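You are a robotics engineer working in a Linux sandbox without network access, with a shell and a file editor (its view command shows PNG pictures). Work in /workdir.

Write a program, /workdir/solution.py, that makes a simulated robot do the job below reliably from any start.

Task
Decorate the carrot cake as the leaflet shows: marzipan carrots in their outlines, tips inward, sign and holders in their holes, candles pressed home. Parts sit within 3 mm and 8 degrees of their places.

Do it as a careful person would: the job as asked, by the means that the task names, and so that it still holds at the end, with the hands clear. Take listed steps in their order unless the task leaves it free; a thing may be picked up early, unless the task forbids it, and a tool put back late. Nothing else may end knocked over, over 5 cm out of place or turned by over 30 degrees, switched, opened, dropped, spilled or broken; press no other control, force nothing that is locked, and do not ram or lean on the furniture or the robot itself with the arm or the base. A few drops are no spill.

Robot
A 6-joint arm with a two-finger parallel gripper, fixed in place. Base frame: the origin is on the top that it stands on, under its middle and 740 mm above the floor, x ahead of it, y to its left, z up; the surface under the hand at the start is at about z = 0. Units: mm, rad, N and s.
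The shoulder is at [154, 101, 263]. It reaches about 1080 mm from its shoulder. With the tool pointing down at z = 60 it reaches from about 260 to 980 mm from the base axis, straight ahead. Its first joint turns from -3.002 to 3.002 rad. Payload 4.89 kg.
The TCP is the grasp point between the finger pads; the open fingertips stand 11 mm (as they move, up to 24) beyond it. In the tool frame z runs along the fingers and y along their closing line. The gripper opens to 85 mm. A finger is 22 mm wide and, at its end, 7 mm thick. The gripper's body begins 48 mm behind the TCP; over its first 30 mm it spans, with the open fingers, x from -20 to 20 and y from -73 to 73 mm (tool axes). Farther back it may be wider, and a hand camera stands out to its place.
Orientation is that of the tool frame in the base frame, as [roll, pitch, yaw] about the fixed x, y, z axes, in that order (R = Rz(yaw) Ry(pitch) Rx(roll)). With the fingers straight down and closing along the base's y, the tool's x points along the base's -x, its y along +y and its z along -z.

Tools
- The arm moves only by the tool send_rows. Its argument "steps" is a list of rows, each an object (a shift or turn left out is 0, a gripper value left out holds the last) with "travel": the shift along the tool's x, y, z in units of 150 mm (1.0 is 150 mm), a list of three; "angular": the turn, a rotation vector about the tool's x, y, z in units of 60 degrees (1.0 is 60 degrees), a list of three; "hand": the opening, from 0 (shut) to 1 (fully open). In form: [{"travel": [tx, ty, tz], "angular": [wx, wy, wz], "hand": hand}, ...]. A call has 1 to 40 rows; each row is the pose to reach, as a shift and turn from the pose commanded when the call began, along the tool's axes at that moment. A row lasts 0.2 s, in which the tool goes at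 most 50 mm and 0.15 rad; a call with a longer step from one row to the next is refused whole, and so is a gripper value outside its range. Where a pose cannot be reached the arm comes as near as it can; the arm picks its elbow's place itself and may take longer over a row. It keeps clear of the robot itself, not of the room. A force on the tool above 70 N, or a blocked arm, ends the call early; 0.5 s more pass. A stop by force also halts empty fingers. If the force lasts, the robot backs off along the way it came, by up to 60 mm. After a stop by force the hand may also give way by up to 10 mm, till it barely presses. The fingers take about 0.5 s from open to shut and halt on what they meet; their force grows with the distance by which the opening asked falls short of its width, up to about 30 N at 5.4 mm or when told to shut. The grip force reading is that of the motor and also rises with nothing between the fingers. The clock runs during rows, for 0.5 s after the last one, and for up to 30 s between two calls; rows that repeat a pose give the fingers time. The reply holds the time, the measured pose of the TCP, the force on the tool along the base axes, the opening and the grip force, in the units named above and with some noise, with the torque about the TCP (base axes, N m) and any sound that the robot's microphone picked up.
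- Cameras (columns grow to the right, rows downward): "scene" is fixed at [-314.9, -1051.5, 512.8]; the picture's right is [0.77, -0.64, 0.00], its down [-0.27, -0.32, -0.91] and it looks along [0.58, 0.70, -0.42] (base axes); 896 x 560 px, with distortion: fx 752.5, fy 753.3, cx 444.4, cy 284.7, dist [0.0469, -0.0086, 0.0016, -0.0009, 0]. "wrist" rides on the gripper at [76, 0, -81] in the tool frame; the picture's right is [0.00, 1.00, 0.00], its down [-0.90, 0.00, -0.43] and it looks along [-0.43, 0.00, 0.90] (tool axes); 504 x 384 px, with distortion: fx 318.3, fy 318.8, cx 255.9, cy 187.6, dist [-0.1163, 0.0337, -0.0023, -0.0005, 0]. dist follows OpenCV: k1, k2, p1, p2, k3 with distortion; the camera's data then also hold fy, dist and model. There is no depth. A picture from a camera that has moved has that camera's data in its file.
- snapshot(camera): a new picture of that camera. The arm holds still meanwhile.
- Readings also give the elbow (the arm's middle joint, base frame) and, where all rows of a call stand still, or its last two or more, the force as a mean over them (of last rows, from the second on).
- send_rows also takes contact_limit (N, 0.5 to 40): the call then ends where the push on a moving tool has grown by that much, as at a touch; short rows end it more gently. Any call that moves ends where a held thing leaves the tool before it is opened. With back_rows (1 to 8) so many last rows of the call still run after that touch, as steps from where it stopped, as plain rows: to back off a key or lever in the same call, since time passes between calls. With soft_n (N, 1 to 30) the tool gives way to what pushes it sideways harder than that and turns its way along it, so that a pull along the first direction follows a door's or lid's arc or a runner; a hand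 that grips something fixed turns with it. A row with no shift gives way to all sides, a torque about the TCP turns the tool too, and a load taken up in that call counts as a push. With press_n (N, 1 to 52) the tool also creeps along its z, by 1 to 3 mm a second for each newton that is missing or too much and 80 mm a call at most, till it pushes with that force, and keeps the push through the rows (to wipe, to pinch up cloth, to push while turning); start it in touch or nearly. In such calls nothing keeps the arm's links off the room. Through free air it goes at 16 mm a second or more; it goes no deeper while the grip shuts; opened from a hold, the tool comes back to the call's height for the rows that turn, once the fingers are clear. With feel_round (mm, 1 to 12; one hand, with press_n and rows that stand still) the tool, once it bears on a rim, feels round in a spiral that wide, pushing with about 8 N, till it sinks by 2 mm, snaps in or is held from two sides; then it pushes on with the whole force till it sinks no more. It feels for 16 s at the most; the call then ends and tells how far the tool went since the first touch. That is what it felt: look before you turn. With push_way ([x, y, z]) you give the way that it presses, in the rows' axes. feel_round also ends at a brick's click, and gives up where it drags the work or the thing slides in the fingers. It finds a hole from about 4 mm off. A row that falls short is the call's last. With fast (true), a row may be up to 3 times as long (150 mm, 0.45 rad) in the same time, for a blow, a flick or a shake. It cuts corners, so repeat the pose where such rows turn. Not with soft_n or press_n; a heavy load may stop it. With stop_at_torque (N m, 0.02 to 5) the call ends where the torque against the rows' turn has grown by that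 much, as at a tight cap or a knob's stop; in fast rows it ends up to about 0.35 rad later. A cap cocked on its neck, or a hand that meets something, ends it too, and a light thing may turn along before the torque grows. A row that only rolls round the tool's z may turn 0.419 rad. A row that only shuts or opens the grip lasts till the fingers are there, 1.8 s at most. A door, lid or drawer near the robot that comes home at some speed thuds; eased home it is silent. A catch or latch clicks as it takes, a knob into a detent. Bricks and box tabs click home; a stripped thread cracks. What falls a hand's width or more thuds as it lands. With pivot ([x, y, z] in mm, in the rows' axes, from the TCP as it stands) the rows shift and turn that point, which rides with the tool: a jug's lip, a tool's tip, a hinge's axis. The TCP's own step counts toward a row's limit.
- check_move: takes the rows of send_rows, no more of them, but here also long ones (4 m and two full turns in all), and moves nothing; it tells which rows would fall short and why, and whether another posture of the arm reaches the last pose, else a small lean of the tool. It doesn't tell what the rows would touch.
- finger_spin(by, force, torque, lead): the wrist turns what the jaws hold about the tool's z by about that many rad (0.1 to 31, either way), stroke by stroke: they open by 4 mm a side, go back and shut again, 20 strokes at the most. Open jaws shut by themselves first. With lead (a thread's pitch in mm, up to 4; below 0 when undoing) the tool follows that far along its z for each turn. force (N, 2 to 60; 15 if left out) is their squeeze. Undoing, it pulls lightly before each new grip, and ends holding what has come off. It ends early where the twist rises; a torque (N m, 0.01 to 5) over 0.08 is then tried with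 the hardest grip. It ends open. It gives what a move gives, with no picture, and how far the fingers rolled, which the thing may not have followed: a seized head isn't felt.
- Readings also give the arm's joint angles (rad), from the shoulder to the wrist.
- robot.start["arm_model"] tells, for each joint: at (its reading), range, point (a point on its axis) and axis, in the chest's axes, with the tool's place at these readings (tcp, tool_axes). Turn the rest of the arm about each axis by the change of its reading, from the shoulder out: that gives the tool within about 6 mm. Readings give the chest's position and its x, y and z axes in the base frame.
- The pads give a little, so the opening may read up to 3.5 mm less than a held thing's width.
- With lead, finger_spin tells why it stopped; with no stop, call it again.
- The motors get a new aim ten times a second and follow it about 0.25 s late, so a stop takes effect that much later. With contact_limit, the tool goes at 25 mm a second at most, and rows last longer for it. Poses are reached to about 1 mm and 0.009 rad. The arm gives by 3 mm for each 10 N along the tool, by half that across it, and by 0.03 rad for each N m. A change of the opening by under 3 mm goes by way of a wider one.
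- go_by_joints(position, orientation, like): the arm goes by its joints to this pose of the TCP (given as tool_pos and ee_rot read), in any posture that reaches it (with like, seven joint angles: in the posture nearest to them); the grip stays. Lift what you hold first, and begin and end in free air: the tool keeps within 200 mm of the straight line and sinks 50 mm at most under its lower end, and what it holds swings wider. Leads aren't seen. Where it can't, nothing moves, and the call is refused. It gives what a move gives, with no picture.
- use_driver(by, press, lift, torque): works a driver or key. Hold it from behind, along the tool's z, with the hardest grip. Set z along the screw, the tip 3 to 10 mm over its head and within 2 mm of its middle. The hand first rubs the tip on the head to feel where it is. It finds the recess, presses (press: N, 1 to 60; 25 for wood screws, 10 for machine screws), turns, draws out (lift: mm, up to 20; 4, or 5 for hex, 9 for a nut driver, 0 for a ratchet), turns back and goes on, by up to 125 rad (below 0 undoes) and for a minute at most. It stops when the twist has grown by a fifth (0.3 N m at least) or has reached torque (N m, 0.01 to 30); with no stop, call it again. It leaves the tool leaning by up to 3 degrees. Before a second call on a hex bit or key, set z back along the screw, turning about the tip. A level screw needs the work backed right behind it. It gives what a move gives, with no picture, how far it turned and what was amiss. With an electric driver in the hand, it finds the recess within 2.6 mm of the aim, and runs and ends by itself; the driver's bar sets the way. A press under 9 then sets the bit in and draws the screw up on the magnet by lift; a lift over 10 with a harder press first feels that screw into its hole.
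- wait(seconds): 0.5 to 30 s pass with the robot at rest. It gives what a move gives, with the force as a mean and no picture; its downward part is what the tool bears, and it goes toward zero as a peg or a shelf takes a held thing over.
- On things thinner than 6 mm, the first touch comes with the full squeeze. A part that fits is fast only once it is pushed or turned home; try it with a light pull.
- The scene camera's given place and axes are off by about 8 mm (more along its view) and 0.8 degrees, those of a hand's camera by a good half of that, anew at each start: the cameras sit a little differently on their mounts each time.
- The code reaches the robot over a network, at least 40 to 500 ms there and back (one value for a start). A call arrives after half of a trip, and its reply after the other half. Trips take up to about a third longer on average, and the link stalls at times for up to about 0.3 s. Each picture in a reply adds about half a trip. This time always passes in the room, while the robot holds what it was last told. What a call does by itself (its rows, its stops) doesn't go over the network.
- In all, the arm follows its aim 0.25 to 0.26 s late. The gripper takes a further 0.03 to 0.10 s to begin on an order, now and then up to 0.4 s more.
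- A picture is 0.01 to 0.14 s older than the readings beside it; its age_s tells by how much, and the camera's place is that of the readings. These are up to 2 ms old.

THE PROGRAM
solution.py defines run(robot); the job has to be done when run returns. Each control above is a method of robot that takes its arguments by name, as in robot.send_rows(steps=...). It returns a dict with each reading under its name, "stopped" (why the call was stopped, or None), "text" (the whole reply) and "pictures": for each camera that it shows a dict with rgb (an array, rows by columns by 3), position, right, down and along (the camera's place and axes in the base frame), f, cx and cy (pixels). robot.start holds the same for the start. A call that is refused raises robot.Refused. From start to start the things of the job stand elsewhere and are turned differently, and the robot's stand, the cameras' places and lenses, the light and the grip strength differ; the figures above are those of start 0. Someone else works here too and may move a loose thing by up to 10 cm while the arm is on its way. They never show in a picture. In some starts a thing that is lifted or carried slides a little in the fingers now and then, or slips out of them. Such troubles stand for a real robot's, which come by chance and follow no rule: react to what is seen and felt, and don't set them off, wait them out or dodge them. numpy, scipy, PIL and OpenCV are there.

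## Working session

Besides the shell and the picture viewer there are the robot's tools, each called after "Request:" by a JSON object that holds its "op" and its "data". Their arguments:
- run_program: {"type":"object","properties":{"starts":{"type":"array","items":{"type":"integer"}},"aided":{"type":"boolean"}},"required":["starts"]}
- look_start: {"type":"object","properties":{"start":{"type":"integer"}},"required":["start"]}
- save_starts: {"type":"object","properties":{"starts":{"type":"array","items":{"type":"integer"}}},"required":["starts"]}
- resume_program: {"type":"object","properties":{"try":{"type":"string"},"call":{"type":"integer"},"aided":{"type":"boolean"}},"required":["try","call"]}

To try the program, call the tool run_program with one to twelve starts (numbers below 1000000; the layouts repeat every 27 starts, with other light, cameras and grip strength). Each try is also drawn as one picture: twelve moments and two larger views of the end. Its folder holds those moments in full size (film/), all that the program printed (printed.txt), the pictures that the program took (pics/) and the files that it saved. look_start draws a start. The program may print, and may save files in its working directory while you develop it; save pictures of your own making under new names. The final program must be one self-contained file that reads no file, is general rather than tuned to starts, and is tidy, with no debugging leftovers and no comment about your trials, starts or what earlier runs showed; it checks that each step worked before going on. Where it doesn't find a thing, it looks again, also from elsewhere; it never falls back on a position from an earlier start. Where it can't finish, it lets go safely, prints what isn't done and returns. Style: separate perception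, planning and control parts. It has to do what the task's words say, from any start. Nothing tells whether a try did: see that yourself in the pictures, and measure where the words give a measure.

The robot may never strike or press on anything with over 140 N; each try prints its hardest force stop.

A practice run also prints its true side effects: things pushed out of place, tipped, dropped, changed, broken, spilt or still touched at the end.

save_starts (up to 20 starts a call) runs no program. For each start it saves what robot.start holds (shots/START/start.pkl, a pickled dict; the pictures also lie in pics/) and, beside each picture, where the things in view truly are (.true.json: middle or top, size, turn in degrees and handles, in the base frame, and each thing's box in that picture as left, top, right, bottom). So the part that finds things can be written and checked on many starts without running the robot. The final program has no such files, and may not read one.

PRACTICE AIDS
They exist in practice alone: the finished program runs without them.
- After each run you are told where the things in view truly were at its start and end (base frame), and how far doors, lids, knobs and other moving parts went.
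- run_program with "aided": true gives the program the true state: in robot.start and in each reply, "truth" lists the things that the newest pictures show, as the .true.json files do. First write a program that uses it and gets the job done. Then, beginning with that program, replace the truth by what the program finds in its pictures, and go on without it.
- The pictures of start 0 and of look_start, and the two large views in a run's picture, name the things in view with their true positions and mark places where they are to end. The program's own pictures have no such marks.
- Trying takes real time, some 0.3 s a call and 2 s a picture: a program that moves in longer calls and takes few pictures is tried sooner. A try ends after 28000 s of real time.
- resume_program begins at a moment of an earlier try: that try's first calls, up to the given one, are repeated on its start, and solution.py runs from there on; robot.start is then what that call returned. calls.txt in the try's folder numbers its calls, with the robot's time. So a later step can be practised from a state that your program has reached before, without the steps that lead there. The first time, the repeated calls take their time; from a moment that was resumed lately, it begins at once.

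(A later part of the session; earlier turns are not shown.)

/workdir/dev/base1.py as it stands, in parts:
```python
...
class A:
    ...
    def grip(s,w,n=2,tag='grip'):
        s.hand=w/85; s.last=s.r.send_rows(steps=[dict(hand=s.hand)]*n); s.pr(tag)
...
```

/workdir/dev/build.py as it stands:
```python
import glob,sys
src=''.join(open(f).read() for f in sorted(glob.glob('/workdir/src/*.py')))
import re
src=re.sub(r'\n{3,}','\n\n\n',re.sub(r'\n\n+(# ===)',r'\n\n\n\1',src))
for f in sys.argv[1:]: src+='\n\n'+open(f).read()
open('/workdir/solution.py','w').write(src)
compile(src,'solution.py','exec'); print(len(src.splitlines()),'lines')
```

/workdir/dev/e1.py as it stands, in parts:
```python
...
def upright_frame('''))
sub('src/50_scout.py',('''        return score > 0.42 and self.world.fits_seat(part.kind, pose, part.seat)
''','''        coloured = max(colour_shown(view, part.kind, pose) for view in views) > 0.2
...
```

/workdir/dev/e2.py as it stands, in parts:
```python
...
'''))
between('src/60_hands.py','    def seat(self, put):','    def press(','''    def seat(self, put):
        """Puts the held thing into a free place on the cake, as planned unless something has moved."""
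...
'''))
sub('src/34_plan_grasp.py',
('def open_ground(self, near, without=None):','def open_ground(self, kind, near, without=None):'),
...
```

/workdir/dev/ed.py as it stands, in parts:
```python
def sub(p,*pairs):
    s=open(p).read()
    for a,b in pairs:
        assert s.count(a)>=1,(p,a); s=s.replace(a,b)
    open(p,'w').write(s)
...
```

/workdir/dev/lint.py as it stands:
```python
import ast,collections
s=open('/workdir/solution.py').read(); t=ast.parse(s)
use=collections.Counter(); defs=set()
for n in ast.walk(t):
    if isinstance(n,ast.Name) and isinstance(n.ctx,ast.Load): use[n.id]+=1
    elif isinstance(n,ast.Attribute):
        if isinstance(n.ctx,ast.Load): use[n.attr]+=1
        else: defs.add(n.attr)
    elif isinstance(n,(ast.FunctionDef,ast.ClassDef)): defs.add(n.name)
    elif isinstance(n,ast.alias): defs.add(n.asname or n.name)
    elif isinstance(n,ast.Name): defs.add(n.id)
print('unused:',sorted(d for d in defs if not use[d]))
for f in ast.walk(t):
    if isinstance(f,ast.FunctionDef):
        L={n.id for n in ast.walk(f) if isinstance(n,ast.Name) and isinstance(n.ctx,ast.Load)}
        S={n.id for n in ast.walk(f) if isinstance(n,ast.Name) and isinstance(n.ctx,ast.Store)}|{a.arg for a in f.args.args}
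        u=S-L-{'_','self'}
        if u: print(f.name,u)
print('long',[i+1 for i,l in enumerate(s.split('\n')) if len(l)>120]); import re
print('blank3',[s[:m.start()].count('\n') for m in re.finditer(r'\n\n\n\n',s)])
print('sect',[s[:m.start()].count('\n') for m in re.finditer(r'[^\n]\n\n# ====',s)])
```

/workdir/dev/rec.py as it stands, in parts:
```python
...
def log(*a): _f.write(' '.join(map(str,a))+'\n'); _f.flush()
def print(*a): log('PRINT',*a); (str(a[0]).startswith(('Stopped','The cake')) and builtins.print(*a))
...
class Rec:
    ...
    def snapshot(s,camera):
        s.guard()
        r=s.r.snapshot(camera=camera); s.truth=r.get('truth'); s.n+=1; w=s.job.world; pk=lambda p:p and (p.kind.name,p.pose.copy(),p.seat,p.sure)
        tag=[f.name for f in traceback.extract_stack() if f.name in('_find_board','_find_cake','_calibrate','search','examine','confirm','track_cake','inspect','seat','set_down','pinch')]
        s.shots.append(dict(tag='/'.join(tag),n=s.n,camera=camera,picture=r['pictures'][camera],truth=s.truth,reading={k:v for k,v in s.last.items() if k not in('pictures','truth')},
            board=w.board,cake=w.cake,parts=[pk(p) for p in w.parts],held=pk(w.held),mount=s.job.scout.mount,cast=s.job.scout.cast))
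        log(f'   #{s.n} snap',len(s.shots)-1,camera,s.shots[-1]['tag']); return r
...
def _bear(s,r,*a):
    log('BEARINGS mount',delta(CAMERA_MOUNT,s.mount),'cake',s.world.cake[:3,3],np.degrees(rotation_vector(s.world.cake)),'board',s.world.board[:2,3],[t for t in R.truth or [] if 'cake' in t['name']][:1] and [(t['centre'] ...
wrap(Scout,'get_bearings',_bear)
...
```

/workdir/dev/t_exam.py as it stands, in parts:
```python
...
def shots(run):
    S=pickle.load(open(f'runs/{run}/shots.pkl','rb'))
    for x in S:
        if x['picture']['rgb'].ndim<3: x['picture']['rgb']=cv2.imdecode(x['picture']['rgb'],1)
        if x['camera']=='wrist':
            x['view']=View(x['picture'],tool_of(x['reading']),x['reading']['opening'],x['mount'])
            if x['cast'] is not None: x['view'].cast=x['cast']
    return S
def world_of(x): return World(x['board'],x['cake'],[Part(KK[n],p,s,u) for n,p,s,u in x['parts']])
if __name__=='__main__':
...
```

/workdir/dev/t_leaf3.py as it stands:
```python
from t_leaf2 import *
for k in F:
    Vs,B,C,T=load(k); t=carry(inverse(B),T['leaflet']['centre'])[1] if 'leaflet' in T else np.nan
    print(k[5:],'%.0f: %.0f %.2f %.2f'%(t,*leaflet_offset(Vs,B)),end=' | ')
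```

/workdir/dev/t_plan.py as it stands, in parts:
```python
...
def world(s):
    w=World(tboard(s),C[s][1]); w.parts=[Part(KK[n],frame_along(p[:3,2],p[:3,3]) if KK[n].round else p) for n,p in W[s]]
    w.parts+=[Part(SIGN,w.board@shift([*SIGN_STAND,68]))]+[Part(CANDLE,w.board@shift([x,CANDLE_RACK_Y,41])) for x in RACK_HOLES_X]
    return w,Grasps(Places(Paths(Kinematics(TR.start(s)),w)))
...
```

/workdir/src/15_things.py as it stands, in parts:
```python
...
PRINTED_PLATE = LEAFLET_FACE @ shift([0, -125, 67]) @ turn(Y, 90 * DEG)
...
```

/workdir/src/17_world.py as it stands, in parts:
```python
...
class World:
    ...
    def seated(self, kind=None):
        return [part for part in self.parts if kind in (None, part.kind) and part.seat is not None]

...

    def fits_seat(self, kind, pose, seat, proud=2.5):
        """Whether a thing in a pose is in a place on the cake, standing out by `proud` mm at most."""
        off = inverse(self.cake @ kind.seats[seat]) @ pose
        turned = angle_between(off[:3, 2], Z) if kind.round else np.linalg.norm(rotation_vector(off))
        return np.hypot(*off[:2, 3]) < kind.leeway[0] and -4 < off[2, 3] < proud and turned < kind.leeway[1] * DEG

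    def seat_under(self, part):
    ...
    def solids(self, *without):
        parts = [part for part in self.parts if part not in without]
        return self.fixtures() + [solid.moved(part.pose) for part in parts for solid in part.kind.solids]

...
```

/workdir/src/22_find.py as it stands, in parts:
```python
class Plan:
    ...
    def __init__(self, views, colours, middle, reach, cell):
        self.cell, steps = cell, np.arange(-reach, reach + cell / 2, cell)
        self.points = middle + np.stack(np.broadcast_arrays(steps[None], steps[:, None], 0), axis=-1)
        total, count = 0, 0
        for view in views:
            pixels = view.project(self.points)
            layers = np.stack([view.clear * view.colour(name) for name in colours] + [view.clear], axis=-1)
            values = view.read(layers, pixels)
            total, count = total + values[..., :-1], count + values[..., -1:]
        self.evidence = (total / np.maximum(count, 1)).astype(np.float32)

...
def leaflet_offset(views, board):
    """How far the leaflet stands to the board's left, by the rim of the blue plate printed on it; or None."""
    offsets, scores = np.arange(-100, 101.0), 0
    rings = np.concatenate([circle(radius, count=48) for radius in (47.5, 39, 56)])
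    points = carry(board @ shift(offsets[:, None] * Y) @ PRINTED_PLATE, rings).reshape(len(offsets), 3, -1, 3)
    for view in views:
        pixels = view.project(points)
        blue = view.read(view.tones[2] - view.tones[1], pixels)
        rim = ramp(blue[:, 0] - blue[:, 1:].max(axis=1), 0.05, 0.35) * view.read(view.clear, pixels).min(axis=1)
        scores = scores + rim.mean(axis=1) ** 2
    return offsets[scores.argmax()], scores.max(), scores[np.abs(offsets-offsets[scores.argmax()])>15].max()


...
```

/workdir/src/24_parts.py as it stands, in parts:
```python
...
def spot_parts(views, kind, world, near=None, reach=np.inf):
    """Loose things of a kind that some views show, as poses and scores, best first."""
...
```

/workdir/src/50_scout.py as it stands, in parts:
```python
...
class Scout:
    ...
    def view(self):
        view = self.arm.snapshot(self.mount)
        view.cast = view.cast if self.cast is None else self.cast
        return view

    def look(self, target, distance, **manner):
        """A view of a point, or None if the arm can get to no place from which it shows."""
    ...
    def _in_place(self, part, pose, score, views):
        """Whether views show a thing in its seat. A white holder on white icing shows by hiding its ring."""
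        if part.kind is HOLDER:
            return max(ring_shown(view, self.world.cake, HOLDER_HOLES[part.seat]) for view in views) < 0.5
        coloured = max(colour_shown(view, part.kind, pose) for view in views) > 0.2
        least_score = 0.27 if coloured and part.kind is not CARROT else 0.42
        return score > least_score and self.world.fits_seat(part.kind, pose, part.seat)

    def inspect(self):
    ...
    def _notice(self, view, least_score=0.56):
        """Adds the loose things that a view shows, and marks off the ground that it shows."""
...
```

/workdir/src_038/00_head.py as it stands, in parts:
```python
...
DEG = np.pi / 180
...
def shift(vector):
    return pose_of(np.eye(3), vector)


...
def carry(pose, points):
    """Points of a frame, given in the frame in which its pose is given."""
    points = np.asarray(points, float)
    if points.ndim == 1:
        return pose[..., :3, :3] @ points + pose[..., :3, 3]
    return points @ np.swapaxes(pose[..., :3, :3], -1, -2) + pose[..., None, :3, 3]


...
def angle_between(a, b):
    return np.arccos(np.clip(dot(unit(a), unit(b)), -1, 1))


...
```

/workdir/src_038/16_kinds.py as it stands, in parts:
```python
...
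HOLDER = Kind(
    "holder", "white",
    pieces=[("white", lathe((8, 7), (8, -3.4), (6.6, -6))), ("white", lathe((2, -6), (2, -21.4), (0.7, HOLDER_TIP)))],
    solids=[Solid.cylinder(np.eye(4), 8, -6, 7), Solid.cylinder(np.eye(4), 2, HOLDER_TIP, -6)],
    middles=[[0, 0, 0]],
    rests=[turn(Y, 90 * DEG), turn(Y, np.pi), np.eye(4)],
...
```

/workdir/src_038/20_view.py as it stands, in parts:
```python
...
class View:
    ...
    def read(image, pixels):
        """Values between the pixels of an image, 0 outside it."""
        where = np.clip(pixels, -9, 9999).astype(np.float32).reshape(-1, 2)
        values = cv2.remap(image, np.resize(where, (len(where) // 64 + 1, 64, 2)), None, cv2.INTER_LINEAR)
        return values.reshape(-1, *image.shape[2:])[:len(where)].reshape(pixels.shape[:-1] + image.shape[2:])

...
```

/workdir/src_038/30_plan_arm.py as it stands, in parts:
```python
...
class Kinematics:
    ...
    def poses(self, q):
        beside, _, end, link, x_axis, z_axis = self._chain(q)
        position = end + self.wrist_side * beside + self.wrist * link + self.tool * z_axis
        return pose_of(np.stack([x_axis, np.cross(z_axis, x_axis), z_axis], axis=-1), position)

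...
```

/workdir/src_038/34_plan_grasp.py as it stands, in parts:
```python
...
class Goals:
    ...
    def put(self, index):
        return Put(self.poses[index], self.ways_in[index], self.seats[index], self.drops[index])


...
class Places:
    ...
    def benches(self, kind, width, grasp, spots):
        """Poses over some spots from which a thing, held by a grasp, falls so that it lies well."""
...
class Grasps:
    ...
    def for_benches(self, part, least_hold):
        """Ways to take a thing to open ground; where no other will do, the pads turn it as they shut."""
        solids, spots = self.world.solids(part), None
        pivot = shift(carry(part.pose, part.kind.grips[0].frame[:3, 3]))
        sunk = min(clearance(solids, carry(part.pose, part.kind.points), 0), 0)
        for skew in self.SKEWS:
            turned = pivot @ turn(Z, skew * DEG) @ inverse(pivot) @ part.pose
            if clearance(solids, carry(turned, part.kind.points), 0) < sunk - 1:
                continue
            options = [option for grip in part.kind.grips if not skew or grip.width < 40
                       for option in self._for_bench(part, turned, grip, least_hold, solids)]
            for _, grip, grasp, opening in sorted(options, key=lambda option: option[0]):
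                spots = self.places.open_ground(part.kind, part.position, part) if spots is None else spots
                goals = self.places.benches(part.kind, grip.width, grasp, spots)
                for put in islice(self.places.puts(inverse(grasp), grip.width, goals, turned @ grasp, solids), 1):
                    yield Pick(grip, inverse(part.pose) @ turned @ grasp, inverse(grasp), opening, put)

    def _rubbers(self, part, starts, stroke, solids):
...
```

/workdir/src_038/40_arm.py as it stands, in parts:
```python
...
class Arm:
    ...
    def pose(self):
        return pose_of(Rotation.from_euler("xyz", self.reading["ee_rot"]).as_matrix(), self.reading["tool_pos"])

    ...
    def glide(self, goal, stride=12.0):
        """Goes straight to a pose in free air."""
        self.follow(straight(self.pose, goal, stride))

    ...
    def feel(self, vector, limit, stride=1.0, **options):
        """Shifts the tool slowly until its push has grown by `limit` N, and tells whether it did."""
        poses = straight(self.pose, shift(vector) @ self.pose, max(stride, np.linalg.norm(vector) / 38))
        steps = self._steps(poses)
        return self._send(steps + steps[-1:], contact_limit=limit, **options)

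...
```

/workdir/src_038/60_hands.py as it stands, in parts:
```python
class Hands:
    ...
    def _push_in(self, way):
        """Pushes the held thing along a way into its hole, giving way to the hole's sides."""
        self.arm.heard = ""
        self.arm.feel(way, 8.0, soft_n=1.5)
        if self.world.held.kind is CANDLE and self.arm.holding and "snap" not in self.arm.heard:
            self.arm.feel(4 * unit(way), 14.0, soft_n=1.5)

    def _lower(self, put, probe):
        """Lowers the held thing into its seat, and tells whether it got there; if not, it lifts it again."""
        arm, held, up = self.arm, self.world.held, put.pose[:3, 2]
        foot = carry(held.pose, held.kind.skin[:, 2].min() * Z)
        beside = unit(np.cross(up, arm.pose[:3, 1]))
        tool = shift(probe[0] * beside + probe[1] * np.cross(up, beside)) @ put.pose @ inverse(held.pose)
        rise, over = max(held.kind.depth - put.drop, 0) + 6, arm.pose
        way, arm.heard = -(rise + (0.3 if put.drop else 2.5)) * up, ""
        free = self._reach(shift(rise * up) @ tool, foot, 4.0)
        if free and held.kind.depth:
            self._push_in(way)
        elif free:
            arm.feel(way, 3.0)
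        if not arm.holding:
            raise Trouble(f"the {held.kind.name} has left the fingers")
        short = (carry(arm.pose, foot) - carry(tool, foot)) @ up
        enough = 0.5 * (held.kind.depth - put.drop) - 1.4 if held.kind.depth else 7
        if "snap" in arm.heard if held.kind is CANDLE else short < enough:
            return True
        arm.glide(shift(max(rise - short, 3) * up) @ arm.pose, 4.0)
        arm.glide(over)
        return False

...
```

```bash
cd /workdir && cat > dev/e.py <<'EOF'
from ed import *
sub('src/22_find.py',('0.05, 0.35) * view.read(view.clear, pixels).min(axis=1)','0.02, 0.15) * view.read(view.clear, pixels).min(axis=1)'))
sub('src/60_hands.py',('''    def _lower(self, put, probe):''','''    def _touch_down(self, tool, point, up, beyond):
        """Lowers the held thing till it touches; and again, from just above, if the arm has strayed to one side."""
        arm, aim = self.arm, carry(tool, point) - beyond * up
        for more in (True, True, True, False):
            arm.feel(aim - carry(arm.pose, point), 3.0)
            miss = carry(arm.pose, point) - aim
            if not more or miss @ up > 6 or np.linalg.norm(np.cross(miss, up)) < 1.0:
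                return
            arm.glide(shift(3 * up) @ tool, 3.0)

    def _lower(self, put, probe):'''),
('''        way, arm.heard = -(rise + (0.3 if put.drop else 2.5)) * up, ""
''','''        beyond, arm.heard = 0.3 if put.drop else 2.5, ""
'''),
('''            self._push_in(way)
        elif free:
            arm.feel(way, 3.0)
''','''            self._push_in(-(rise + beyond) * up)
        elif free:
            self._touch_down(tool, foot, up, beyond)
'''))
sub('src/17_world.py',('''    def fits_seat(self, kind, pose, seat, proud=2.5):''','''    def fits_seat(self, kind, pose, seat, proud=2.5, grace=0.0):'''),
('''        return np.hypot(*off[:2, 3]) < kind.leeway[0] and -4 < off[2, 3] < proud and turned < kind.leeway[1] * DEG
''','''        aside = np.hypot(*off[:2, 3]) - grace
        return aside < kind.leeway[0] and -4 < off[2, 3] < proud and turned < kind.leeway[1] * DEG
'''))
sub('src/50_scout.py',('''        return score > least_score and self.world.fits_seat(part.kind, pose, part.seat)
''','''        passed_before = part is not self.world.seated()[-1]
        return score > least_score and self.world.fits_seat(part.kind, pose, part.seat, grace=0.4 * passed_before)
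'''))
sub('src/34_plan_grasp.py',('''                goals = self.places.benches(part.kind, grip.width, grasp, spots)
''','''                goals = self.places.benches(part.kind, grip.width, grasp, spots)
                if part.tried:      # as it points now, it has given trouble before
                    goals.costs += 4 * (angle_between(goals.poses[:, :3, :3] @ axis, part.pose[:3, :3] @ axis) < 60 * DEG)
'''),
('''        solids, spots = self.world.solids(part), None
        pivot''','''        solids, spots, axis = self.world.solids(part), None, part.kind.grips[0].frame[:3, 2]
        pivot'''))
sub('src/34_plan_grasp.py',('''                    goals.costs += 4 * (angle_between(goals.poses[:, :3, :3] @ axis, part.pose[:3, :3] @ axis) < 60 * DEG)
''','''                    turns = angle_between(goals.poses[:, :3, :3] @ axis, part.pose[:3, :3] @ axis)
                    goals.costs += 4 * (turns < 60 * DEG)
'''))
EOF
./py dev/e.py; ./py dev/t_leaf3.py
```

```text
12 -0: 0 0.05 0.03 | 0 -1: -2 0.31 0.04 | 28 2: 0 0.92 0.03 | 30 45: 46 0.31 0.03 | 20 2: 1 1.06 0.02 | 62 1: 0 0.11 0.02 | 7 1: 0 2.13 0.05 | 8 3: 1 0.58 0.02 | 105 6: 9 0.18 0.02 | 2 -1: -2 0.15 0.03 | 40 1: 1 0.07 0.03 | 16 1: -1 1.47 0.07 | 163 -0: -1 2.21 0.08 | 35 -1: 0 1.22 0.04 | 37 -1: -1 2.83 0.15 | 64 -1: -1 0.63 0.02 | 9 -11: -10 0.39 0.02 | 14 1: 0 1.33 0.03 | 36 -11: -11 0.44 0.02 | 1010 1: 1 1.31 0.03 | 1012 2: 1 1.43 0.05 | 1013 1: 0 0.41 0.02 | 1014 -1: -1 2.14 0.04 | 1015 0: 0 0.75 0.04 | 1016 -3: 0 0.68 0.03 | 1017 0: 0 1.08 0.06 | 1018 -14: -15 1.36 0.06 | 1019 1: 0 1.50 0.04 | 1020 0: -2 1.16 0.03 | 1021 1: 0 1.54 0.07 | 1022 0: -2 1.23 0.05 | 
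```

```bash
cd /workdir && cat > dev/e.py <<'EOF'
from ed import *
sub('src/22_find.py',('return offsets[scores.argmax()], scores.max(), scores[np.abs(offsets-offsets[scores.argmax()])>15].max()','return offsets[scores.argmax()] if scores.max() > 0.25 else None'))
sub('src/50_scout.py',('''        for view in views:
            self._notice(view)

''','''        for view in self._find_leaflet(views):
            self._notice(view)

    def _find_leaflet(self, views):
        """Measures where the leaflet stands, by some views and one more if those do not do; gives all of them."""
        board = self.world.board
        if leaflet_offset(views, board) is None:
            view = self.look(carry(board @ PRINTED_PLATE, -15 * Z), 330, height=170, lean=30 * DEG)
            views = views + [view] * (view is not None)
        self.world.leaflet_offset = leaflet_offset(views, board) or 0.0
        return views

'''))
sub('dev/rec.py',("log('BEARINGS mount',","log('BEARINGS leaflet',s.world.leaflet_offset,'mount',"),("board=w.board,cake=w.cake,parts","leaflet=w.leaflet_offset,board=w.board,cake=w.cake,parts"))
sub('dev/t_exam.py',("in x['parts']])","in x['parts']],leaflet_offset=x.get('leaflet',0))"))
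EOF
./py dev/e.py; cat > dev/t_1021.py <<'EOF'
from t_exam import *
np.set_printoptions(suppress=True,precision=1,linewidth=200)
S=shots('040_start1021'); c=np.array([761,-155,17.])
for i in (94,103,108,126,129,132,139,143,152):
    w=world_of(S[i+1]); V=[S[i]['view'],S[i+1]['view']]
    F=spot_parts(V,HOLDER,w,c,40)
    print(i,[(carry(p,[0,0,-9.5])-c,round(np.degrees(angle_between(p[:3,2],Z))),round(s,2)) for p,s in F[:2]])
EOF
./py dev/t_1021.py; cat dev/t_41.py | head -30
```

```text
94 [(array([-0.3, -0.4, -0.5]), 180, np.float64(0.75))]
103 [(array([-0.2, -0.2, -0.5]), 180, np.float64(0.75))]
108 [(array([-0.4, -0.4, -0.5]), 180, np.float64(0.71))]
126 [(array([-0.3, -0.3, -0.5]), 180, np.float64(0.75))]
129 [(array([-0.2, -0.2, -0.5]), 180, np.float64(0.77))]
132 [(array([-0.3, -0.2, -0.5]), 180, np.float64(0.71))]
139 [(array([-0.5, -0.3, -0.5]), 180, np.float64(0.74))]
143 [(array([-0.1, -0.3, -0.5]), 180, np.float64(0.74))]
152 [(array([-0.2, -0.5, -0.5]), 180, np.float64(0.8))]
from t_exam import *
def lean(T): return '%d'%np.degrees(angle_between(T[:3,2],-Z))
def first(g):
    t=time.process_time(); p=next(iter(g),None); return p,time.process_time()-t
def show(part,pick):
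    g=pick.grip; c=carry(pick.held,g.frame[:3,3]); sk=np.degrees(np.linalg.norm(rotation_vector(pick.grasp@pick.held)))
    return f"g{part.kind.grips.index(g)} o{pick.opening:.0f} l{lean(part.pose@pick.grasp)}>{lean(pick.put.pose@inverse(pick.held))} pad({c[0]:.0f},{fingertip(g.width)-c[2]:.0f}) sk{sk:.0f} d{pick.put.drop:.0f} aw{part.kind.awkward(pick.put.pose[2,:3]):.1f}"
if __name__=='__main__':
  S=shots('025_start41'); st=pickle.load(open('shots/14/start.pkl','rb'))
  for i in (90,101,110,119,128):
    w=world_of(S[i]); G=Grasps(Places(Paths(Kinematics(st),w)))
    part=w.near(HOLDER,np.array([278,-599,18]),20)[0]; print(i,carry(inverse(w.board),part.position),w.board[:2,3])
    for h in (FIRM,WEAK):
        p,t=first(G.for_benches(part,h)); print('  ',h,p and show(part,p),round(t,1))
    print('  shoves',len(G.shoves(part)))
```

```bash
cd /workdir && ./py dev/build.py; ./py dev/lint.py; ./py dev/build.py dev/rec.py
```

```text
2741 lines
unused: ['_', '__init__']
long []
blank3 []
sect []
2835 lines
```

Request:
{"op": "run_program", "data": {"starts": [1021,1023,1024,1025,1026,1029,1035,1036,1037,1038,1043,1045], "aided": true}}

```text
start 1021: the program ran to its end; ended at 1009 s after 798 calls; force stops 0; side effects: none; picture: runs/041_start1021/film.png
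truly, at the start (base frame, mm): carrot cake middle [482.0, -112.0, 46.0], turned -45.0 degrees; candle holder middle [405.0, -329.0, 8.0], turned -178.0 degrees; candle holder middle [486.0, -451.0, 8.0], turned -162.0 degrees; candle holder middle [761.0, -155.0, 17.0], turned 29.0 degrees; candle holder middle [690.0, -314.0, 8.0], turned -69.0 degrees; marzipan carrot middle [248.0, -73.0, 17.0], turned 122.0 degrees; marzipan carrot middle [315.0, -195.0, 7.0], turned 141.0 degrees; birthday sign middle [423.0, 84.0, 48.0], turned -45.0 degrees; birthday candle middle [556.0, -334.0, 41.0], turned 135.0 degrees; birthday candle middle [595.0, -296.0, 41.0], turned 135.0 degrees; birthday candle middle [634.0, -257.0, 41.0], turned 135.0 degrees; birthday candle middle [673.0, -218.0, 41.0], turned 135.0 degrees
truly, at the end (base frame, mm): carrot cake middle [483.0, -112.0, 46.0], turned -45.0 degrees; candle holder middle [482.0, -165.0, 77.0], turned 76.0 degrees; candle holder middle [483.0, -58.0, 77.0], turned -85.0 degrees; candle holder middle [537.0, -111.0, 77.0], turned -148.0 degrees; candle holder middle [428.0, -111.0, 77.0], turned -45.0 degrees; marzipan carrot middle [452.0, -81.0, 85.0], turned 138.0 degrees; marzipan carrot middle [452.0, -143.0, 85.0], turned -135.0 degrees; marzipan carrot middle [514.0, -144.0, 85.0], turned -45.0 degrees; birthday sign middle [529.0, -66.0, 92.0], turned -45.0 degrees; birthday candle middle [428.0, -111.0, 115.0], turned 119.0 degrees; birthday candle middle [482.0, -165.0, 115.0], turned 137.0 degrees; birthday candle middle [483.0, -58.0, 115.0], turned 148.0 degrees; birthday candle middle [537.0, -111.0, 115.0], turned 133.0 degrees; cake board middle [483.0, -111.0, 16.0], turned -45.0 degrees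; leaflet middle [666.0, 72.0, 133.0], turned -45.0 degrees
The cake is decorated.

start 1023: the program ran to its end; ended at 999 s after 663 calls; force stops 0; side effects: none; picture: runs/041_start1023/film.png
truly, at the start (base frame, mm): carrot cake middle [480.0, -312.0, 46.0], turned -180.0 degrees; candle holder middle [505.0, -107.0, 17.0], turned 5.0 degrees; candle holder middle [224.0, -418.0, 17.0], turned 172.0 degrees; candle holder middle [633.0, -367.0, 19.0], turned 154.0 degrees; candle holder middle [508.0, -70.0, 17.0], turned 44.0 degrees; marzipan carrot middle [655.0, -122.0, 7.0], turned 159.0 degrees; marzipan carrot middle [673.0, -215.0, 17.0], turned 52.0 degrees; marzipan carrot middle [770.0, -405.0, 7.0], turned 1.0 degrees; birthday sign middle [660.0, -409.0, 48.0], turned 180.0 degrees; birthday candle middle [270.0, -207.0, 41.0], turned 0.0 degrees; birthday candle middle [270.0, -262.0, 41.0], turned 0.0 degrees; birthday candle middle [270.0, -317.0, 41.0], turned 0.0 degrees; birthday candle middle [270.0, -372.0, 41.0], turned 0.0 degrees; leaflet middle [485.0, -574.0, 133.0], turned -180.0 degrees; cake board middle [480.0, -312.0, 16.0], turned -180.0 degrees
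truly, at the end (base frame, mm): carrot cake middle [480.0, -312.0, 46.0], turned 180.0 degrees; candle holder middle [518.0, -274.0, 77.0], turned -108.0 degrees; candle holder middle [442.0, -351.0, 77.0], turned 105.0 degrees; candle holder middle [518.0, -351.0, 77.0], turned 76.0 degrees; candle holder middle [442.0, -273.0, 77.0], turned -45.0 degrees; marzipan carrot middle [480.0, -268.0, 85.0], turned 90.0 degrees; marzipan carrot middle [524.0, -313.0, 85.0], turned 0.0 degrees; marzipan carrot middle [436.0, -312.0, 85.0], turned -180.0 degrees; birthday sign middle [480.0, -376.0, 92.0], turned -180.0 degrees; birthday candle middle [518.0, -274.0, 115.0], turned 29.0 degrees; birthday candle middle [442.0, -273.0, 115.0], turned 16.0 degrees; birthday candle middle [442.0, -351.0, 115.0], turned 30.0 degrees; birthday candle middle [518.0, -351.0, 115.0], turned 30.0 degrees; cake board middle [480.0, -312.0, 16.0], turned 180.0 degrees; leaflet middle [485.0, -574.0, 133.0], turned -180.0 degrees
The cake is decorated.

start 1024: the program ran to its end; ended at 893 s after 681 calls; force stops 0; side effects: none; picture: runs/041_start1024/film.png
truly, at the start (base frame, mm): carrot cake middle [308.0, -439.0, 46.0], turned -107.0 degrees; candle holder middle [114.0, -511.0, 17.0], turned -68.0 degrees; candle holder middle [238.0, -653.0, 18.0], turned -89.0 degrees; candle holder middle [167.0, -641.0, 18.0], turned 147.0 degrees; candle holder middle [144.0, -394.0, 8.0], turned -49.0 degrees; marzipan carrot middle [308.0, -142.0, 7.0], turned 148.0 degrees; marzipan carrot middle [308.0, -252.0, 17.0], turned -174.0 degrees; marzipan carrot middle [156.0, -256.0, 14.0], turned 164.0 degrees; birthday sign middle [409.0, -240.0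, 48.0], turned -90.0 degrees; birthday candle middle [207.0, -630.0, 41.0], turned 90.0 degrees; birthday candle middle [262.0, -630.0, 41.0], turned 90.0 degrees; birthday candle middle [317.0, -630.0, 41.0], turned 90.0 degrees; birthday candle middle [372.0, -630.0, 41.0], turned 90.0 degrees
truly, at the end (base frame, mm): carrot cake middle [309.0, -436.0, 46.0], turned -107.0 degrees; candle holder middle [335.0, -484.0, 77.0], turned -34.0 degrees; candle holder middle [356.0, -411.0, 77.0], turned 63.0 degrees; candle holder middle [284.0, -389.0, 77.0], turned 179.0 degrees; candle holder middle [261.0, -462.0, 77.0], turned -47.0 degrees; marzipan carrot middle [322.0, -395.0, 85.0], turned 73.0 degrees; marzipan carrot middle [266.0, -423.0, 85.0], turned 163.0 degrees; marzipan carrot middle [297.0, -479.0, 85.0], turned -105.0 degrees; birthday sign middle [369.0, -454.0, 92.0], turned -107.0 degrees; birthday candle middle [284.0, -389.0, 115.0], turned 100.0 degrees; birthday candle middle [261.0, -462.0, 115.0], turned 87.0 degrees; birthday candle middle [335.0, -484.0, 115.0], turned 88.0 degrees; birthday candle middle [356.0, -411.0, 115.0], turned 87.0 degrees; cake board middle [313.0, -417.0, 16.0], turned -90.0 degrees; leaflet middle [572.0, -420.0, 133.0], turned -90.0 degrees
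The cake is decorated.

start 1025: the program ran to its end; ended at 1030 s after 781 calls; force stops 0; side effects: none; picture: runs/041_start1025/film.png
truly, at the start (base frame, mm): carrot cake middle [262.0, -470.0, 46.0], turned -90.0 degrees; candle holder middle [126.0, -660.0, 18.0], turned -157.0 degrees; candle holder middle [123.0, -699.0, 18.0], turned 101.0 degrees; candle holder middle [98.0, -594.0, 17.0], turned -101.0 degrees; candle holder middle [331.0, -725.0, 8.0], turned 111.0 degrees; marzipan carrot middle [101.0, -312.0, 7.0], turned -91.0 degrees; marzipan carrot middle [220.0, -290.0, 17.0], turned -82.0 degrees; marzipan carrot middle [121.0, -410.0, 17.0], turned 108.0 degrees; birthday sign middle [359.0, -290.0, 48.0], turned -90.0 degrees; birthday candle middle [157.0, -680.0, 41.0], turned 90.0 degrees; birthday candle middle [212.0, -680.0, 41.0], turned 90.0 degrees; birthday candle middle [267.0, -680.0, 41.0], turned 90.0 degrees; birthday candle middle [322.0, -680.0, 41.0], turned 90.0 degrees; cake board middle [262.0, -470.0, 16.0], turned -90.0 degrees
truly, at the end (base frame, mm): carrot cake middle [263.0, -470.0, 46.0], turned -90.0 degrees; candle holder middle [301.0, -432.0, 77.0], turned -135.0 degrees; candle holder middle [224.0, -432.0, 77.0], turned -178.0 degrees; candle holder middle [224.0, -508.0, 77.0], turned 148.0 degrees; candle holder middle [301.0, -508.0, 77.0], turned 124.0 degrees; marzipan carrot middle [219.0, -470.0, 85.0], turned 180.0 degrees; marzipan carrot middle [263.0, -514.0, 85.0], turned -90.0 degrees; marzipan carrot middle [262.0, -425.0, 85.0], turned 90.0 degrees; birthday sign middle [327.0, -470.0, 92.0], turned -90.0 degrees; birthday candle middle [224.0, -432.0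, 115.0], turned 102.0 degrees; birthday candle middle [224.0, -508.0, 115.0], turned 88.0 degrees; birthday candle middle [301.0, -432.0, 115.0], turned 104.0 degrees; birthday candle middle [301.0, -508.0, 115.0], turned 76.0 degrees; cake board middle [263.0, -470.0, 16.0], turned -90.0 degrees; leaflet middle [522.0, -470.0, 133.0], turned -90.0 degrees
The cake is decorated.

start 1026: the program ran to its end; ended at 894 s after 650 calls; force stops 0; side effects: none; picture: runs/041_start1026/film.png
truly, at the start (base frame, mm): carrot cake middle [212.0, -470.0, 46.0], turned -90.0 degrees; candle holder middle [-37.0, -366.0, 8.0], turned 68.0 degrees; candle holder middle [-14.0, -423.0, 17.0], turned 20.0 degrees; candle holder middle [330.0, -646.0, 18.0], turned 18.0 degrees; candle holder middle [73.0, -492.0, 18.0], turned 50.0 degrees; marzipan carrot middle [73.0, -430.0, 17.0], turned -79.0 degrees; marzipan carrot middle [220.0, -300.0, 17.0], turned -173.0 degrees; marzipan carrot middle [357.0, -175.0, 7.0], turned -18.0 degrees; birthday sign middle [309.0, -290.0, 48.0], turned -90.0 degrees; birthday candle middle [107.0, -680.0, 41.0], turned 90.0 degrees; birthday candle middle [162.0, -680.0, 41.0], turned 90.0 degrees; birthday candle middle [217.0, -680.0, 41.0], turned 90.0 degrees; birthday candle middle [272.0, -680.0, 41.0], turned 90.0 degrees
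truly, at the end (base frame, mm): carrot cake middle [212.0, -470.0, 46.0], turned -90.0 degrees; candle holder middle [174.0, -432.0, 77.0], turned 115.0 degrees; candle holder middle [251.0, -432.0, 77.0], turned -105.0 degrees; candle holder middle [251.0, -508.0, 77.0], turned -132.0 degrees; candle holder middle [174.0, -508.0, 77.0], turned 134.0 degrees; marzipan carrot middle [212.0, -514.0, 85.0], turned -91.0 degrees; marzipan carrot middle [169.0, -470.0, 85.0], turned 180.0 degrees; marzipan carrot middle [212.0, -425.0, 85.0], turned 90.0 degrees; birthday sign middle [277.0, -470.0, 92.0], turned -90.0 degrees; birthday candle middle [174.0, -432.0, 115.0], turned 90.0 degrees; birthday candle middle [174.0, -508.0, 115.0], turned 91.0 degrees; birthday candle middle [251.0, -508.0, 115.0], turned 92.0 degrees; birthday candle middle [251.0, -432.0, 115.0], turned 75.0 degrees; cake board middle [212.0, -470.0, 16.0], turned -90.0 degrees; leaflet middle [472.0, -470.0, 133.0], turned -90.0 degrees
The cake is decorated.

start 1029: the program ran to its end; ended at 1058 s after 658 calls; force stops 0; side effects: none; picture: runs/041_start1029/film.png
truly, at the start (base frame, mm): carrot cake middle [534.0, -142.0, 46.0], turned -43.0 degrees; candle holder middle [560.0, -400.0, 12.0], turned -54.0 degrees; candle holder middle [763.0, -195.0, 18.0], turned 41.0 degrees; candle holder middle [715.0, -206.0, 18.0], turned -123.0 degrees; candle holder middle [697.0, -312.0, 8.0], turned 132.0 degrees; marzipan carrot middle [378.0, -268.0, 7.0], turned 143.0 degrees; marzipan carrot middle [257.0, -197.0, 7.0], turned 32.0 degrees; marzipan carrot middle [334.0, -20.0, 17.0], turned 80.0 degrees; birthday sign middle [459.0, 48.0, 48.0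], turned -45.0 degrees; birthday candle middle [592.0, -370.0, 41.0], turned 135.0 degrees; birthday candle middle [631.0, -331.0, 41.0], turned 135.0 degrees; birthday candle middle [670.0, -292.0, 41.0], turned 135.0 degrees; birthday candle middle [709.0, -253.0, 41.0], turned 135.0 degrees; cake board middle [518.0, -147.0, 16.0], turned -45.0 degrees; leaflet middle [672.0, 70.0, 133.0], turned -45.0 degrees
truly, at the end (base frame, mm): carrot cake middle [534.0, -142.0, 46.0], turned -43.0 degrees; candle holder middle [532.0, -88.0, 77.0], turned -147.0 degrees; candle holder middle [588.0, -140.0, 77.0], turned -88.0 degrees; candle holder middle [536.0, -196.0, 77.0], turned -178.0 degrees; candle holder middle [479.0, -144.0, 77.0], turned -174.0 degrees; marzipan carrot middle [502.0, -111.0, 85.0], turned 138.0 degrees; marzipan carrot middle [503.0, -174.0, 85.0], turned -136.0 degrees; marzipan carrot middle [567.0, -172.0, 85.0], turned -42.0 degrees; birthday sign middle [577.0, -95.0, 92.0], turned -43.0 degrees; birthday candle middle [479.0, -144.0, 115.0], turned 163.0 degrees; birthday candle middle [536.0, -196.0, 115.0], turned 138.0 degrees; birthday candle middle [588.0, -140.0, 115.0], turned 140.0 degrees; birthday candle middle [532.0, -88.0, 115.0], turned 152.0 degrees; cake board middle [518.0, -147.0, 16.0], turned -45.0 degrees; leaflet middle [672.0, 70.0, 133.0], turned -45.0 degrees
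The cake is decorated.

start 1035: the program ran to its end; ended at 1465 s after 1024 calls; force stops 0; side effects: none; picture: runs/041_start1035/film.png
truly, at the start (base frame, mm): carrot cake middle [100.0, -450.0, 46.0], turned 7.0 degrees; candle holder middle [159.0, -639.0, 18.0], turned 79.0 degrees; candle holder middle [24.0, -579.0, 17.0], turned 33.0 degrees; candle holder middle [215.0, -707.0, 10.0], turned -25.0 degrees; candle holder middle [345.0, -316.0, 18.0], turned -161.0 degrees; marzipan carrot middle [62.0, -305.0, 17.0], turned -151.0 degrees; marzipan carrot middle [327.0, -485.0, 17.0], turned -133.0 degrees; marzipan carrot middle [262.0, -571.0, 17.0], turned 100.0 degrees; birthday sign middle [301.0, -282.0, 48.0], turned -89.0 degrees; birthday candle middle [108.0, -676.0, 41.0], turned 91.0 degrees; birthday candle middle [163.0, -675.0, 41.0], turned 91.0 degrees; birthday candle middle [218.0, -674.0, 41.0], turned 91.0 degrees; birthday candle middle [273.0, -673.0, 41.0], turned 91.0 degrees; leaflet middle [472.0, -470.0, 133.0], turned -90.0 degrees; cake board middle [208.0, -464.0, 16.0], turned -89.0 degrees
truly, at the end (base frame, mm): carrot cake middle [100.0, -450.0, 46.0], turned 7.0 degrees; candle holder middle [58.0, -418.0, 77.0], turned -74.0 degrees; candle holder middle [67.0, -493.0, 77.0], turned 144.0 degrees; candle holder middle [142.0, -484.0, 77.0], turned -171.0 degrees; candle holder middle [133.0, -408.0, 77.0], turned -151.0 degrees; marzipan carrot middle [56.0, -457.0, 85.0], turned -172.0 degrees; marzipan carrot middle [106.0, -494.0, 85.0], turned -83.0 degrees; marzipan carrot middle [144.0, -445.0, 85.0], turned 7.0 degrees; birthday sign middle [93.0, -387.0, 92.0],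 turned 7.0 degrees; birthday candle middle [58.0, -418.0, 115.0], turned 39.0 degrees; birthday candle middle [133.0, -408.0, 115.0], turned 52.0 degrees; birthday candle middle [142.0, -484.0, 115.0], turned 83.0 degrees; birthday candle middle [67.0, -493.0, 115.0], turned 67.0 degrees; cake board middle [209.0, -464.0, 16.0], turned -89.0 degrees; leaflet middle [472.0, -470.0, 133.0], turned -90.0 degrees
The cake is decorated.

start 1036: the program ran to its end; ended at 891 s after 639 calls; force stops 0; side effects: none; picture: runs/041_start1036/film.png
truly, at the start (base frame, mm): carrot cake middle [140.0, -344.0, 44.0], turned 98.0 degrees; candle holder middle [363.0, -636.0, 17.0], turned -29.0 degrees; candle holder middle [422.0, -581.0, 18.0], turned 151.0 degrees; candle holder middle [368.0, -427.0, 18.0], turned -180.0 degrees; candle holder middle [311.0, -312.0, 18.0], turned 0.0 degrees; marzipan carrot middle [422.0, -349.0, 17.0], turned 42.0 degrees; marzipan carrot middle [330.0, -467.0, 17.0], turned 115.0 degrees; marzipan carrot middle [390.0, -281.0, 17.0], turned -48.0 degrees; birthday sign middle [409.0, -190.0, 48.0], turned -90.0 degrees; birthday candle middle [207.0, -580.0, 41.0], turned 90.0 degrees; birthday candle middle [262.0, -580.0, 41.0], turned 90.0 degrees; birthday candle middle [317.0, -580.0, 41.0], turned 90.0 degrees; birthday candle middle [372.0, -580.0, 41.0], turned 90.0 degrees; leaflet middle [572.0, -370.0, 133.0], turned -90.0 degrees; cake board middle [312.0, -370.0, 16.0], turned -90.0 degrees
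truly, at the end (base frame, mm): carrot cake middle [140.0, -344.0, 44.0], turned 98.0 degrees; candle holder middle [168.0, -301.0, 78.0], turned -53.0 degrees; candle holder middle [94.0, -311.0, 70.0], turned -154.0 degrees; candle holder middle [180.0, -376.0, 79.0], turned -128.0 degrees; candle holder middle [105.0, -387.0, 71.0], turned -167.0 degrees; marzipan carrot middle [130.0, -300.0, 81.0], turned 97.0 degrees; marzipan carrot middle [180.0, -337.0, 87.0], turned 8.0 degrees; marzipan carrot middle [142.0, -388.0, 83.0], turned -83.0 degrees; birthday sign middle [71.0, -353.0, 83.0], turned 98.0 degrees; birthday candle middle [101.0, -387.0, 109.0], turned 39.0 degrees; birthday candle middle [90.0, -311.0, 108.0], turned 83.0 degrees; birthday candle middle [176.0, -376.0, 117.0], turned 94.0 degrees; birthday candle middle [164.0, -301.0, 116.0], turned 24.0 degrees; cake board middle [313.0, -370.0, 16.0], turned -90.0 degrees; leaflet middle [572.0, -370.0, 133.0], turned -90.0 degrees
The cake is decorated.

start 1037: the program ran to its end; ended at 952 s after 690 calls; force stops 0; side effects: none; picture: runs/041_start1037/film.png
truly, at the start (base frame, mm): carrot cake middle [447.0, -218.0, 46.0], turned -45.0 degrees; candle holder middle [284.0, -121.0, 19.0], turned -37.0 degrees; candle holder middle [537.0, -117.0, 18.0], turned 4.0 degrees; candle holder middle [705.0, -452.0, 8.0], turned 75.0 degrees; candle holder middle [317.0, -352.0, 17.0], turned -171.0 degrees; marzipan carrot middle [401.0, -423.0, 7.0], turned 2.0 degrees; marzipan carrot middle [342.0, -313.0, 17.0], turned 133.0 degrees; marzipan carrot middle [313.0, -28.0, 17.0], turned 58.0 degrees; birthday sign middle [388.0, -22.0, 48.0], turned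 -45.0 degrees; birthday candle middle [521.0, -441.0, 41.0], turned 135.0 degrees; birthday candle middle [560.0, -402.0, 41.0], turned 135.0 degrees; birthday candle middle [599.0, -363.0, 41.0], turned 135.0 degrees; birthday candle middle [638.0, -324.0, 41.0], turned 135.0 degrees; cake board middle [447.0, -218.0, 16.0], turned -45.0 degrees; leaflet middle [631.0, -34.0, 133.0], turned -45.0 degrees
truly, at the end (base frame, mm): carrot cake middle [447.0, -218.0, 46.0], turned -45.0 degrees; candle holder middle [447.0, -271.0, 77.0], turned 28.0 degrees; candle holder middle [501.0, -218.0, 77.0], turned -153.0 degrees; candle holder middle [447.0, -164.0, 77.0], turned -126.0 degrees; candle holder middle [393.0, -218.0, 77.0], turned -150.0 degrees; marzipan carrot middle [479.0, -249.0, 85.0], turned -45.0 degrees; marzipan carrot middle [416.0, -250.0, 85.0], turned -136.0 degrees; marzipan carrot middle [416.0, -186.0, 85.0], turned 135.0 degrees; birthday sign middle [493.0, -172.0, 92.0], turned -45.0 degrees; birthday candle middle [393.0, -218.0, 115.0], turned 136.0 degrees; birthday candle middle [501.0, -218.0, 115.0], turned 149.0 degrees; birthday candle middle [447.0, -271.0, 115.0], turned 136.0 degrees; birthday candle middle [447.0, -164.0, 115.0], turned 121.0 degrees; cake board middle [447.0, -218.0, 16.0], turned -45.0 degrees; leaflet middle [631.0, -34.0, 133.0], turned -45.0 degrees
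The cake is decorated.

start 1038: the program ran to its end; ended at 1042 s after 607 calls; force stops 0; side effects: none; picture: runs/041_start1038/film.png
truly, at the start (base frame, mm): carrot cake middle [530.0, -138.0, 44.0], turned -170.0 degrees; candle holder middle [289.0, -123.0, 17.0], turned 48.0 degrees; candle holder middle [119.0, -392.0, 8.0], turned 116.0 degrees; candle holder middle [469.0, -309.0, 18.0], turned -128.0 degrees; candle holder middle [214.0, -377.0, 8.0], turned -170.0 degrees; marzipan carrot middle [780.0, -437.0, 7.0], turned -11.0 degrees; marzipan carrot middle [772.0, -201.0, 7.0], turned -139.0 degrees; marzipan carrot middle [588.0, -434.0, 17.0], turned 20.0 degrees; birthday sign middle [660.0, -409.0, 48.0], turned -180.0 degrees; birthday candle middle [270.0, -207.0, 41.0], turned 0.0 degrees; birthday candle middle [270.0, -262.0, 41.0], turned 0.0 degrees; birthday candle middle [270.0, -317.0, 41.0], turned 0.0 degrees; birthday candle middle [270.0, -372.0, 41.0], turned 0.0 degrees; cake board middle [480.0, -312.0, 16.0], turned -180.0 degrees; leaflet middle [480.0, -572.0, 133.0], turned 180.0 degrees
truly, at the end (base frame, mm): carrot cake middle [530.0, -138.0, 44.0], turned -170.0 degrees; candle holder middle [486.0, -104.0, 71.0], turned 83.0 degrees; candle holder middle [561.0, -90.0, 69.0], turned -92.0 degrees; candle holder middle [500.0, -178.0, 79.0], turned 148.0 degrees; candle holder middle [575.0, -165.0, 77.0], turned -38.0 degrees; marzipan carrot middle [521.0, -90.0, 77.0], turned 101.0 degrees; marzipan carrot middle [487.0, -142.0, 83.0], turned -170.0 degrees; marzipan carrot middle [574.0, -125.0, 81.0], turned 10.0 degrees; birthday sign middle [541.0, -194.0, 96.0],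 turned -170.0 degrees; birthday candle middle [500.0, -174.0, 117.0], turned 42.0 degrees; birthday candle middle [575.0, -160.0, 116.0], turned 41.0 degrees; birthday candle middle [486.0, -100.0, 109.0], turned 56.0 degrees; birthday candle middle [561.0, -86.0, 108.0], turned 56.0 degrees; cake board middle [480.0, -312.0, 16.0], turned 180.0 degrees
The cake is decorated.

start 1043: the program ran to its end; ended at 1238 s after 758 calls; force stops 0; side effects: none; picture: runs/041_start1043/film.png
truly, at the start (base frame, mm): carrot cake middle [207.0, -405.0, 46.0], turned -174.0 degrees; candle holder middle [246.0, -707.0, 8.0], turned 99.0 degrees; candle holder middle [426.0, -702.0, 8.0], turned -70.0 degrees; candle holder middle [173.0, -717.0, 8.0], turned -121.0 degrees; candle holder middle [347.0, -597.0, 18.0], turned -48.0 degrees; marzipan carrot middle [156.0, -574.0, 14.0], turned 179.0 degrees; marzipan carrot middle [347.0, -200.0, 17.0], turned 175.0 degrees; marzipan carrot middle [305.0, -135.0, 7.0], turned -13.0 degrees; birthday sign middle [409.0, -240.0, 48.0], turned -90.0 degrees; birthday candle middle [207.0, -630.0, 41.0], turned 90.0 degrees; birthday candle middle [262.0, -630.0, 41.0], turned 90.0 degrees; birthday candle middle [317.0, -630.0, 41.0], turned 90.0 degrees; birthday candle middle [372.0, -630.0, 41.0], turned 90.0 degrees; cake board middle [312.0, -420.0, 16.0], turned -90.0 degrees; leaflet middle [572.0, -420.0, 133.0], turned -90.0 degrees
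truly, at the end (base frame, mm): carrot cake middle [207.0, -405.0, 46.0], turned -174.0 degrees; candle holder middle [174.0, -448.0, 77.0], turned -120.0 degrees; candle holder middle [250.0, -438.0, 77.0], turned -142.0 degrees; candle holder middle [241.0, -363.0, 77.0], turned 82.0 degrees; candle holder middle [166.0, -372.0, 77.0], turned 161.0 degrees; marzipan carrot middle [163.0, -409.0, 85.0], turned -174.0 degrees; marzipan carrot middle [202.0, -360.0, 85.0], turned 96.0 degrees; marzipan carrot middle [251.0, -400.0, 85.0], turned 6.0 degrees; birthday sign middle [215.0, -467.0, 92.0], turned -174.0 degrees; birthday candle middle [250.0, -438.0, 115.0], turned 112.0 degrees; birthday candle middle [174.0, -448.0, 115.0], turned 126.0 degrees; birthday candle middle [241.0, -363.0, 115.0], turned 82.0 degrees; birthday candle middle [166.0, -372.0, 115.0], turned 41.0 degrees; cake board middle [312.0, -420.0, 16.0], turned -90.0 degrees; leaflet middle [572.0, -420.0, 133.0], turned -90.0 degrees
The cake is decorated.

start 1045: the program ran to its end; ended at 1040 s after 749 calls; force stops 0; side effects: none; picture: runs/041_start1045/film.png
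truly, at the start (base frame, mm): carrot cake middle [212.0, -420.0, 46.0], turned -90.0 degrees; candle holder middle [63.0, -760.0, 8.0], turned 166.0 degrees; candle holder middle [287.0, -771.0, 8.0], turned 166.0 degrees; candle holder middle [353.0, -670.0, 17.0], turned -137.0 degrees; candle holder middle [105.0, -676.0, 8.0], turned -98.0 degrees; marzipan carrot middle [-17.0, -423.0, 7.0], turned -52.0 degrees; marzipan carrot middle [351.0, -164.0, 7.0], turned -33.0 degrees; marzipan carrot middle [162.0, -147.0, 7.0], turned -18.0 degrees; birthday sign middle [309.0, -240.0, 48.0], turned -90.0 degrees; birthday candle middle [107.0, -630.0, 41.0], turned 90.0 degrees; birthday candle middle [162.0, -630.0, 41.0], turned 90.0 degrees; birthday candle middle [217.0, -630.0, 41.0], turned 90.0 degrees; birthday candle middle [272.0, -630.0, 41.0], turned 90.0 degrees; cake board middle [212.0, -420.0, 16.0], turned -90.0 degrees; leaflet middle [474.0, -435.0, 133.0], turned -91.0 degrees
truly, at the end (base frame, mm): carrot cake middle [212.0, -420.0, 46.0], turned -90.0 degrees; candle holder middle [251.0, -458.0, 77.0], turned 168.0 degrees; candle holder middle [250.0, -381.0, 77.0], turned 107.0 degrees; candle holder middle [174.0, -382.0, 77.0], turned -45.0 degrees; candle holder middle [174.0, -458.0, 77.0], turned -119.0 degrees; marzipan carrot middle [212.0, -464.0, 85.0], turned -89.0 degrees; marzipan carrot middle [168.0, -420.0, 85.0], turned 179.0 degrees; marzipan carrot middle [212.0, -376.0, 85.0], turned 90.0 degrees; birthday sign middle [277.0, -420.0, 92.0], turned -90.0 degrees; birthday candle middle [174.0, -382.0, 115.0], turned 103.0 degrees; birthday candle middle [174.0, -458.0, 115.0], turned 90.0 degrees; birthday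 candle middle [251.0, -458.0, 115.0], turned 90.0 degrees; birthday candle middle [250.0, -381.0, 115.0], turned 88.0 degrees; cake board middle [212.0, -420.0, 16.0], turned -90.0 degrees; leaflet middle [474.0, -435.0, 133.0], turned -91.0 degrees
The cake is decorated.
```

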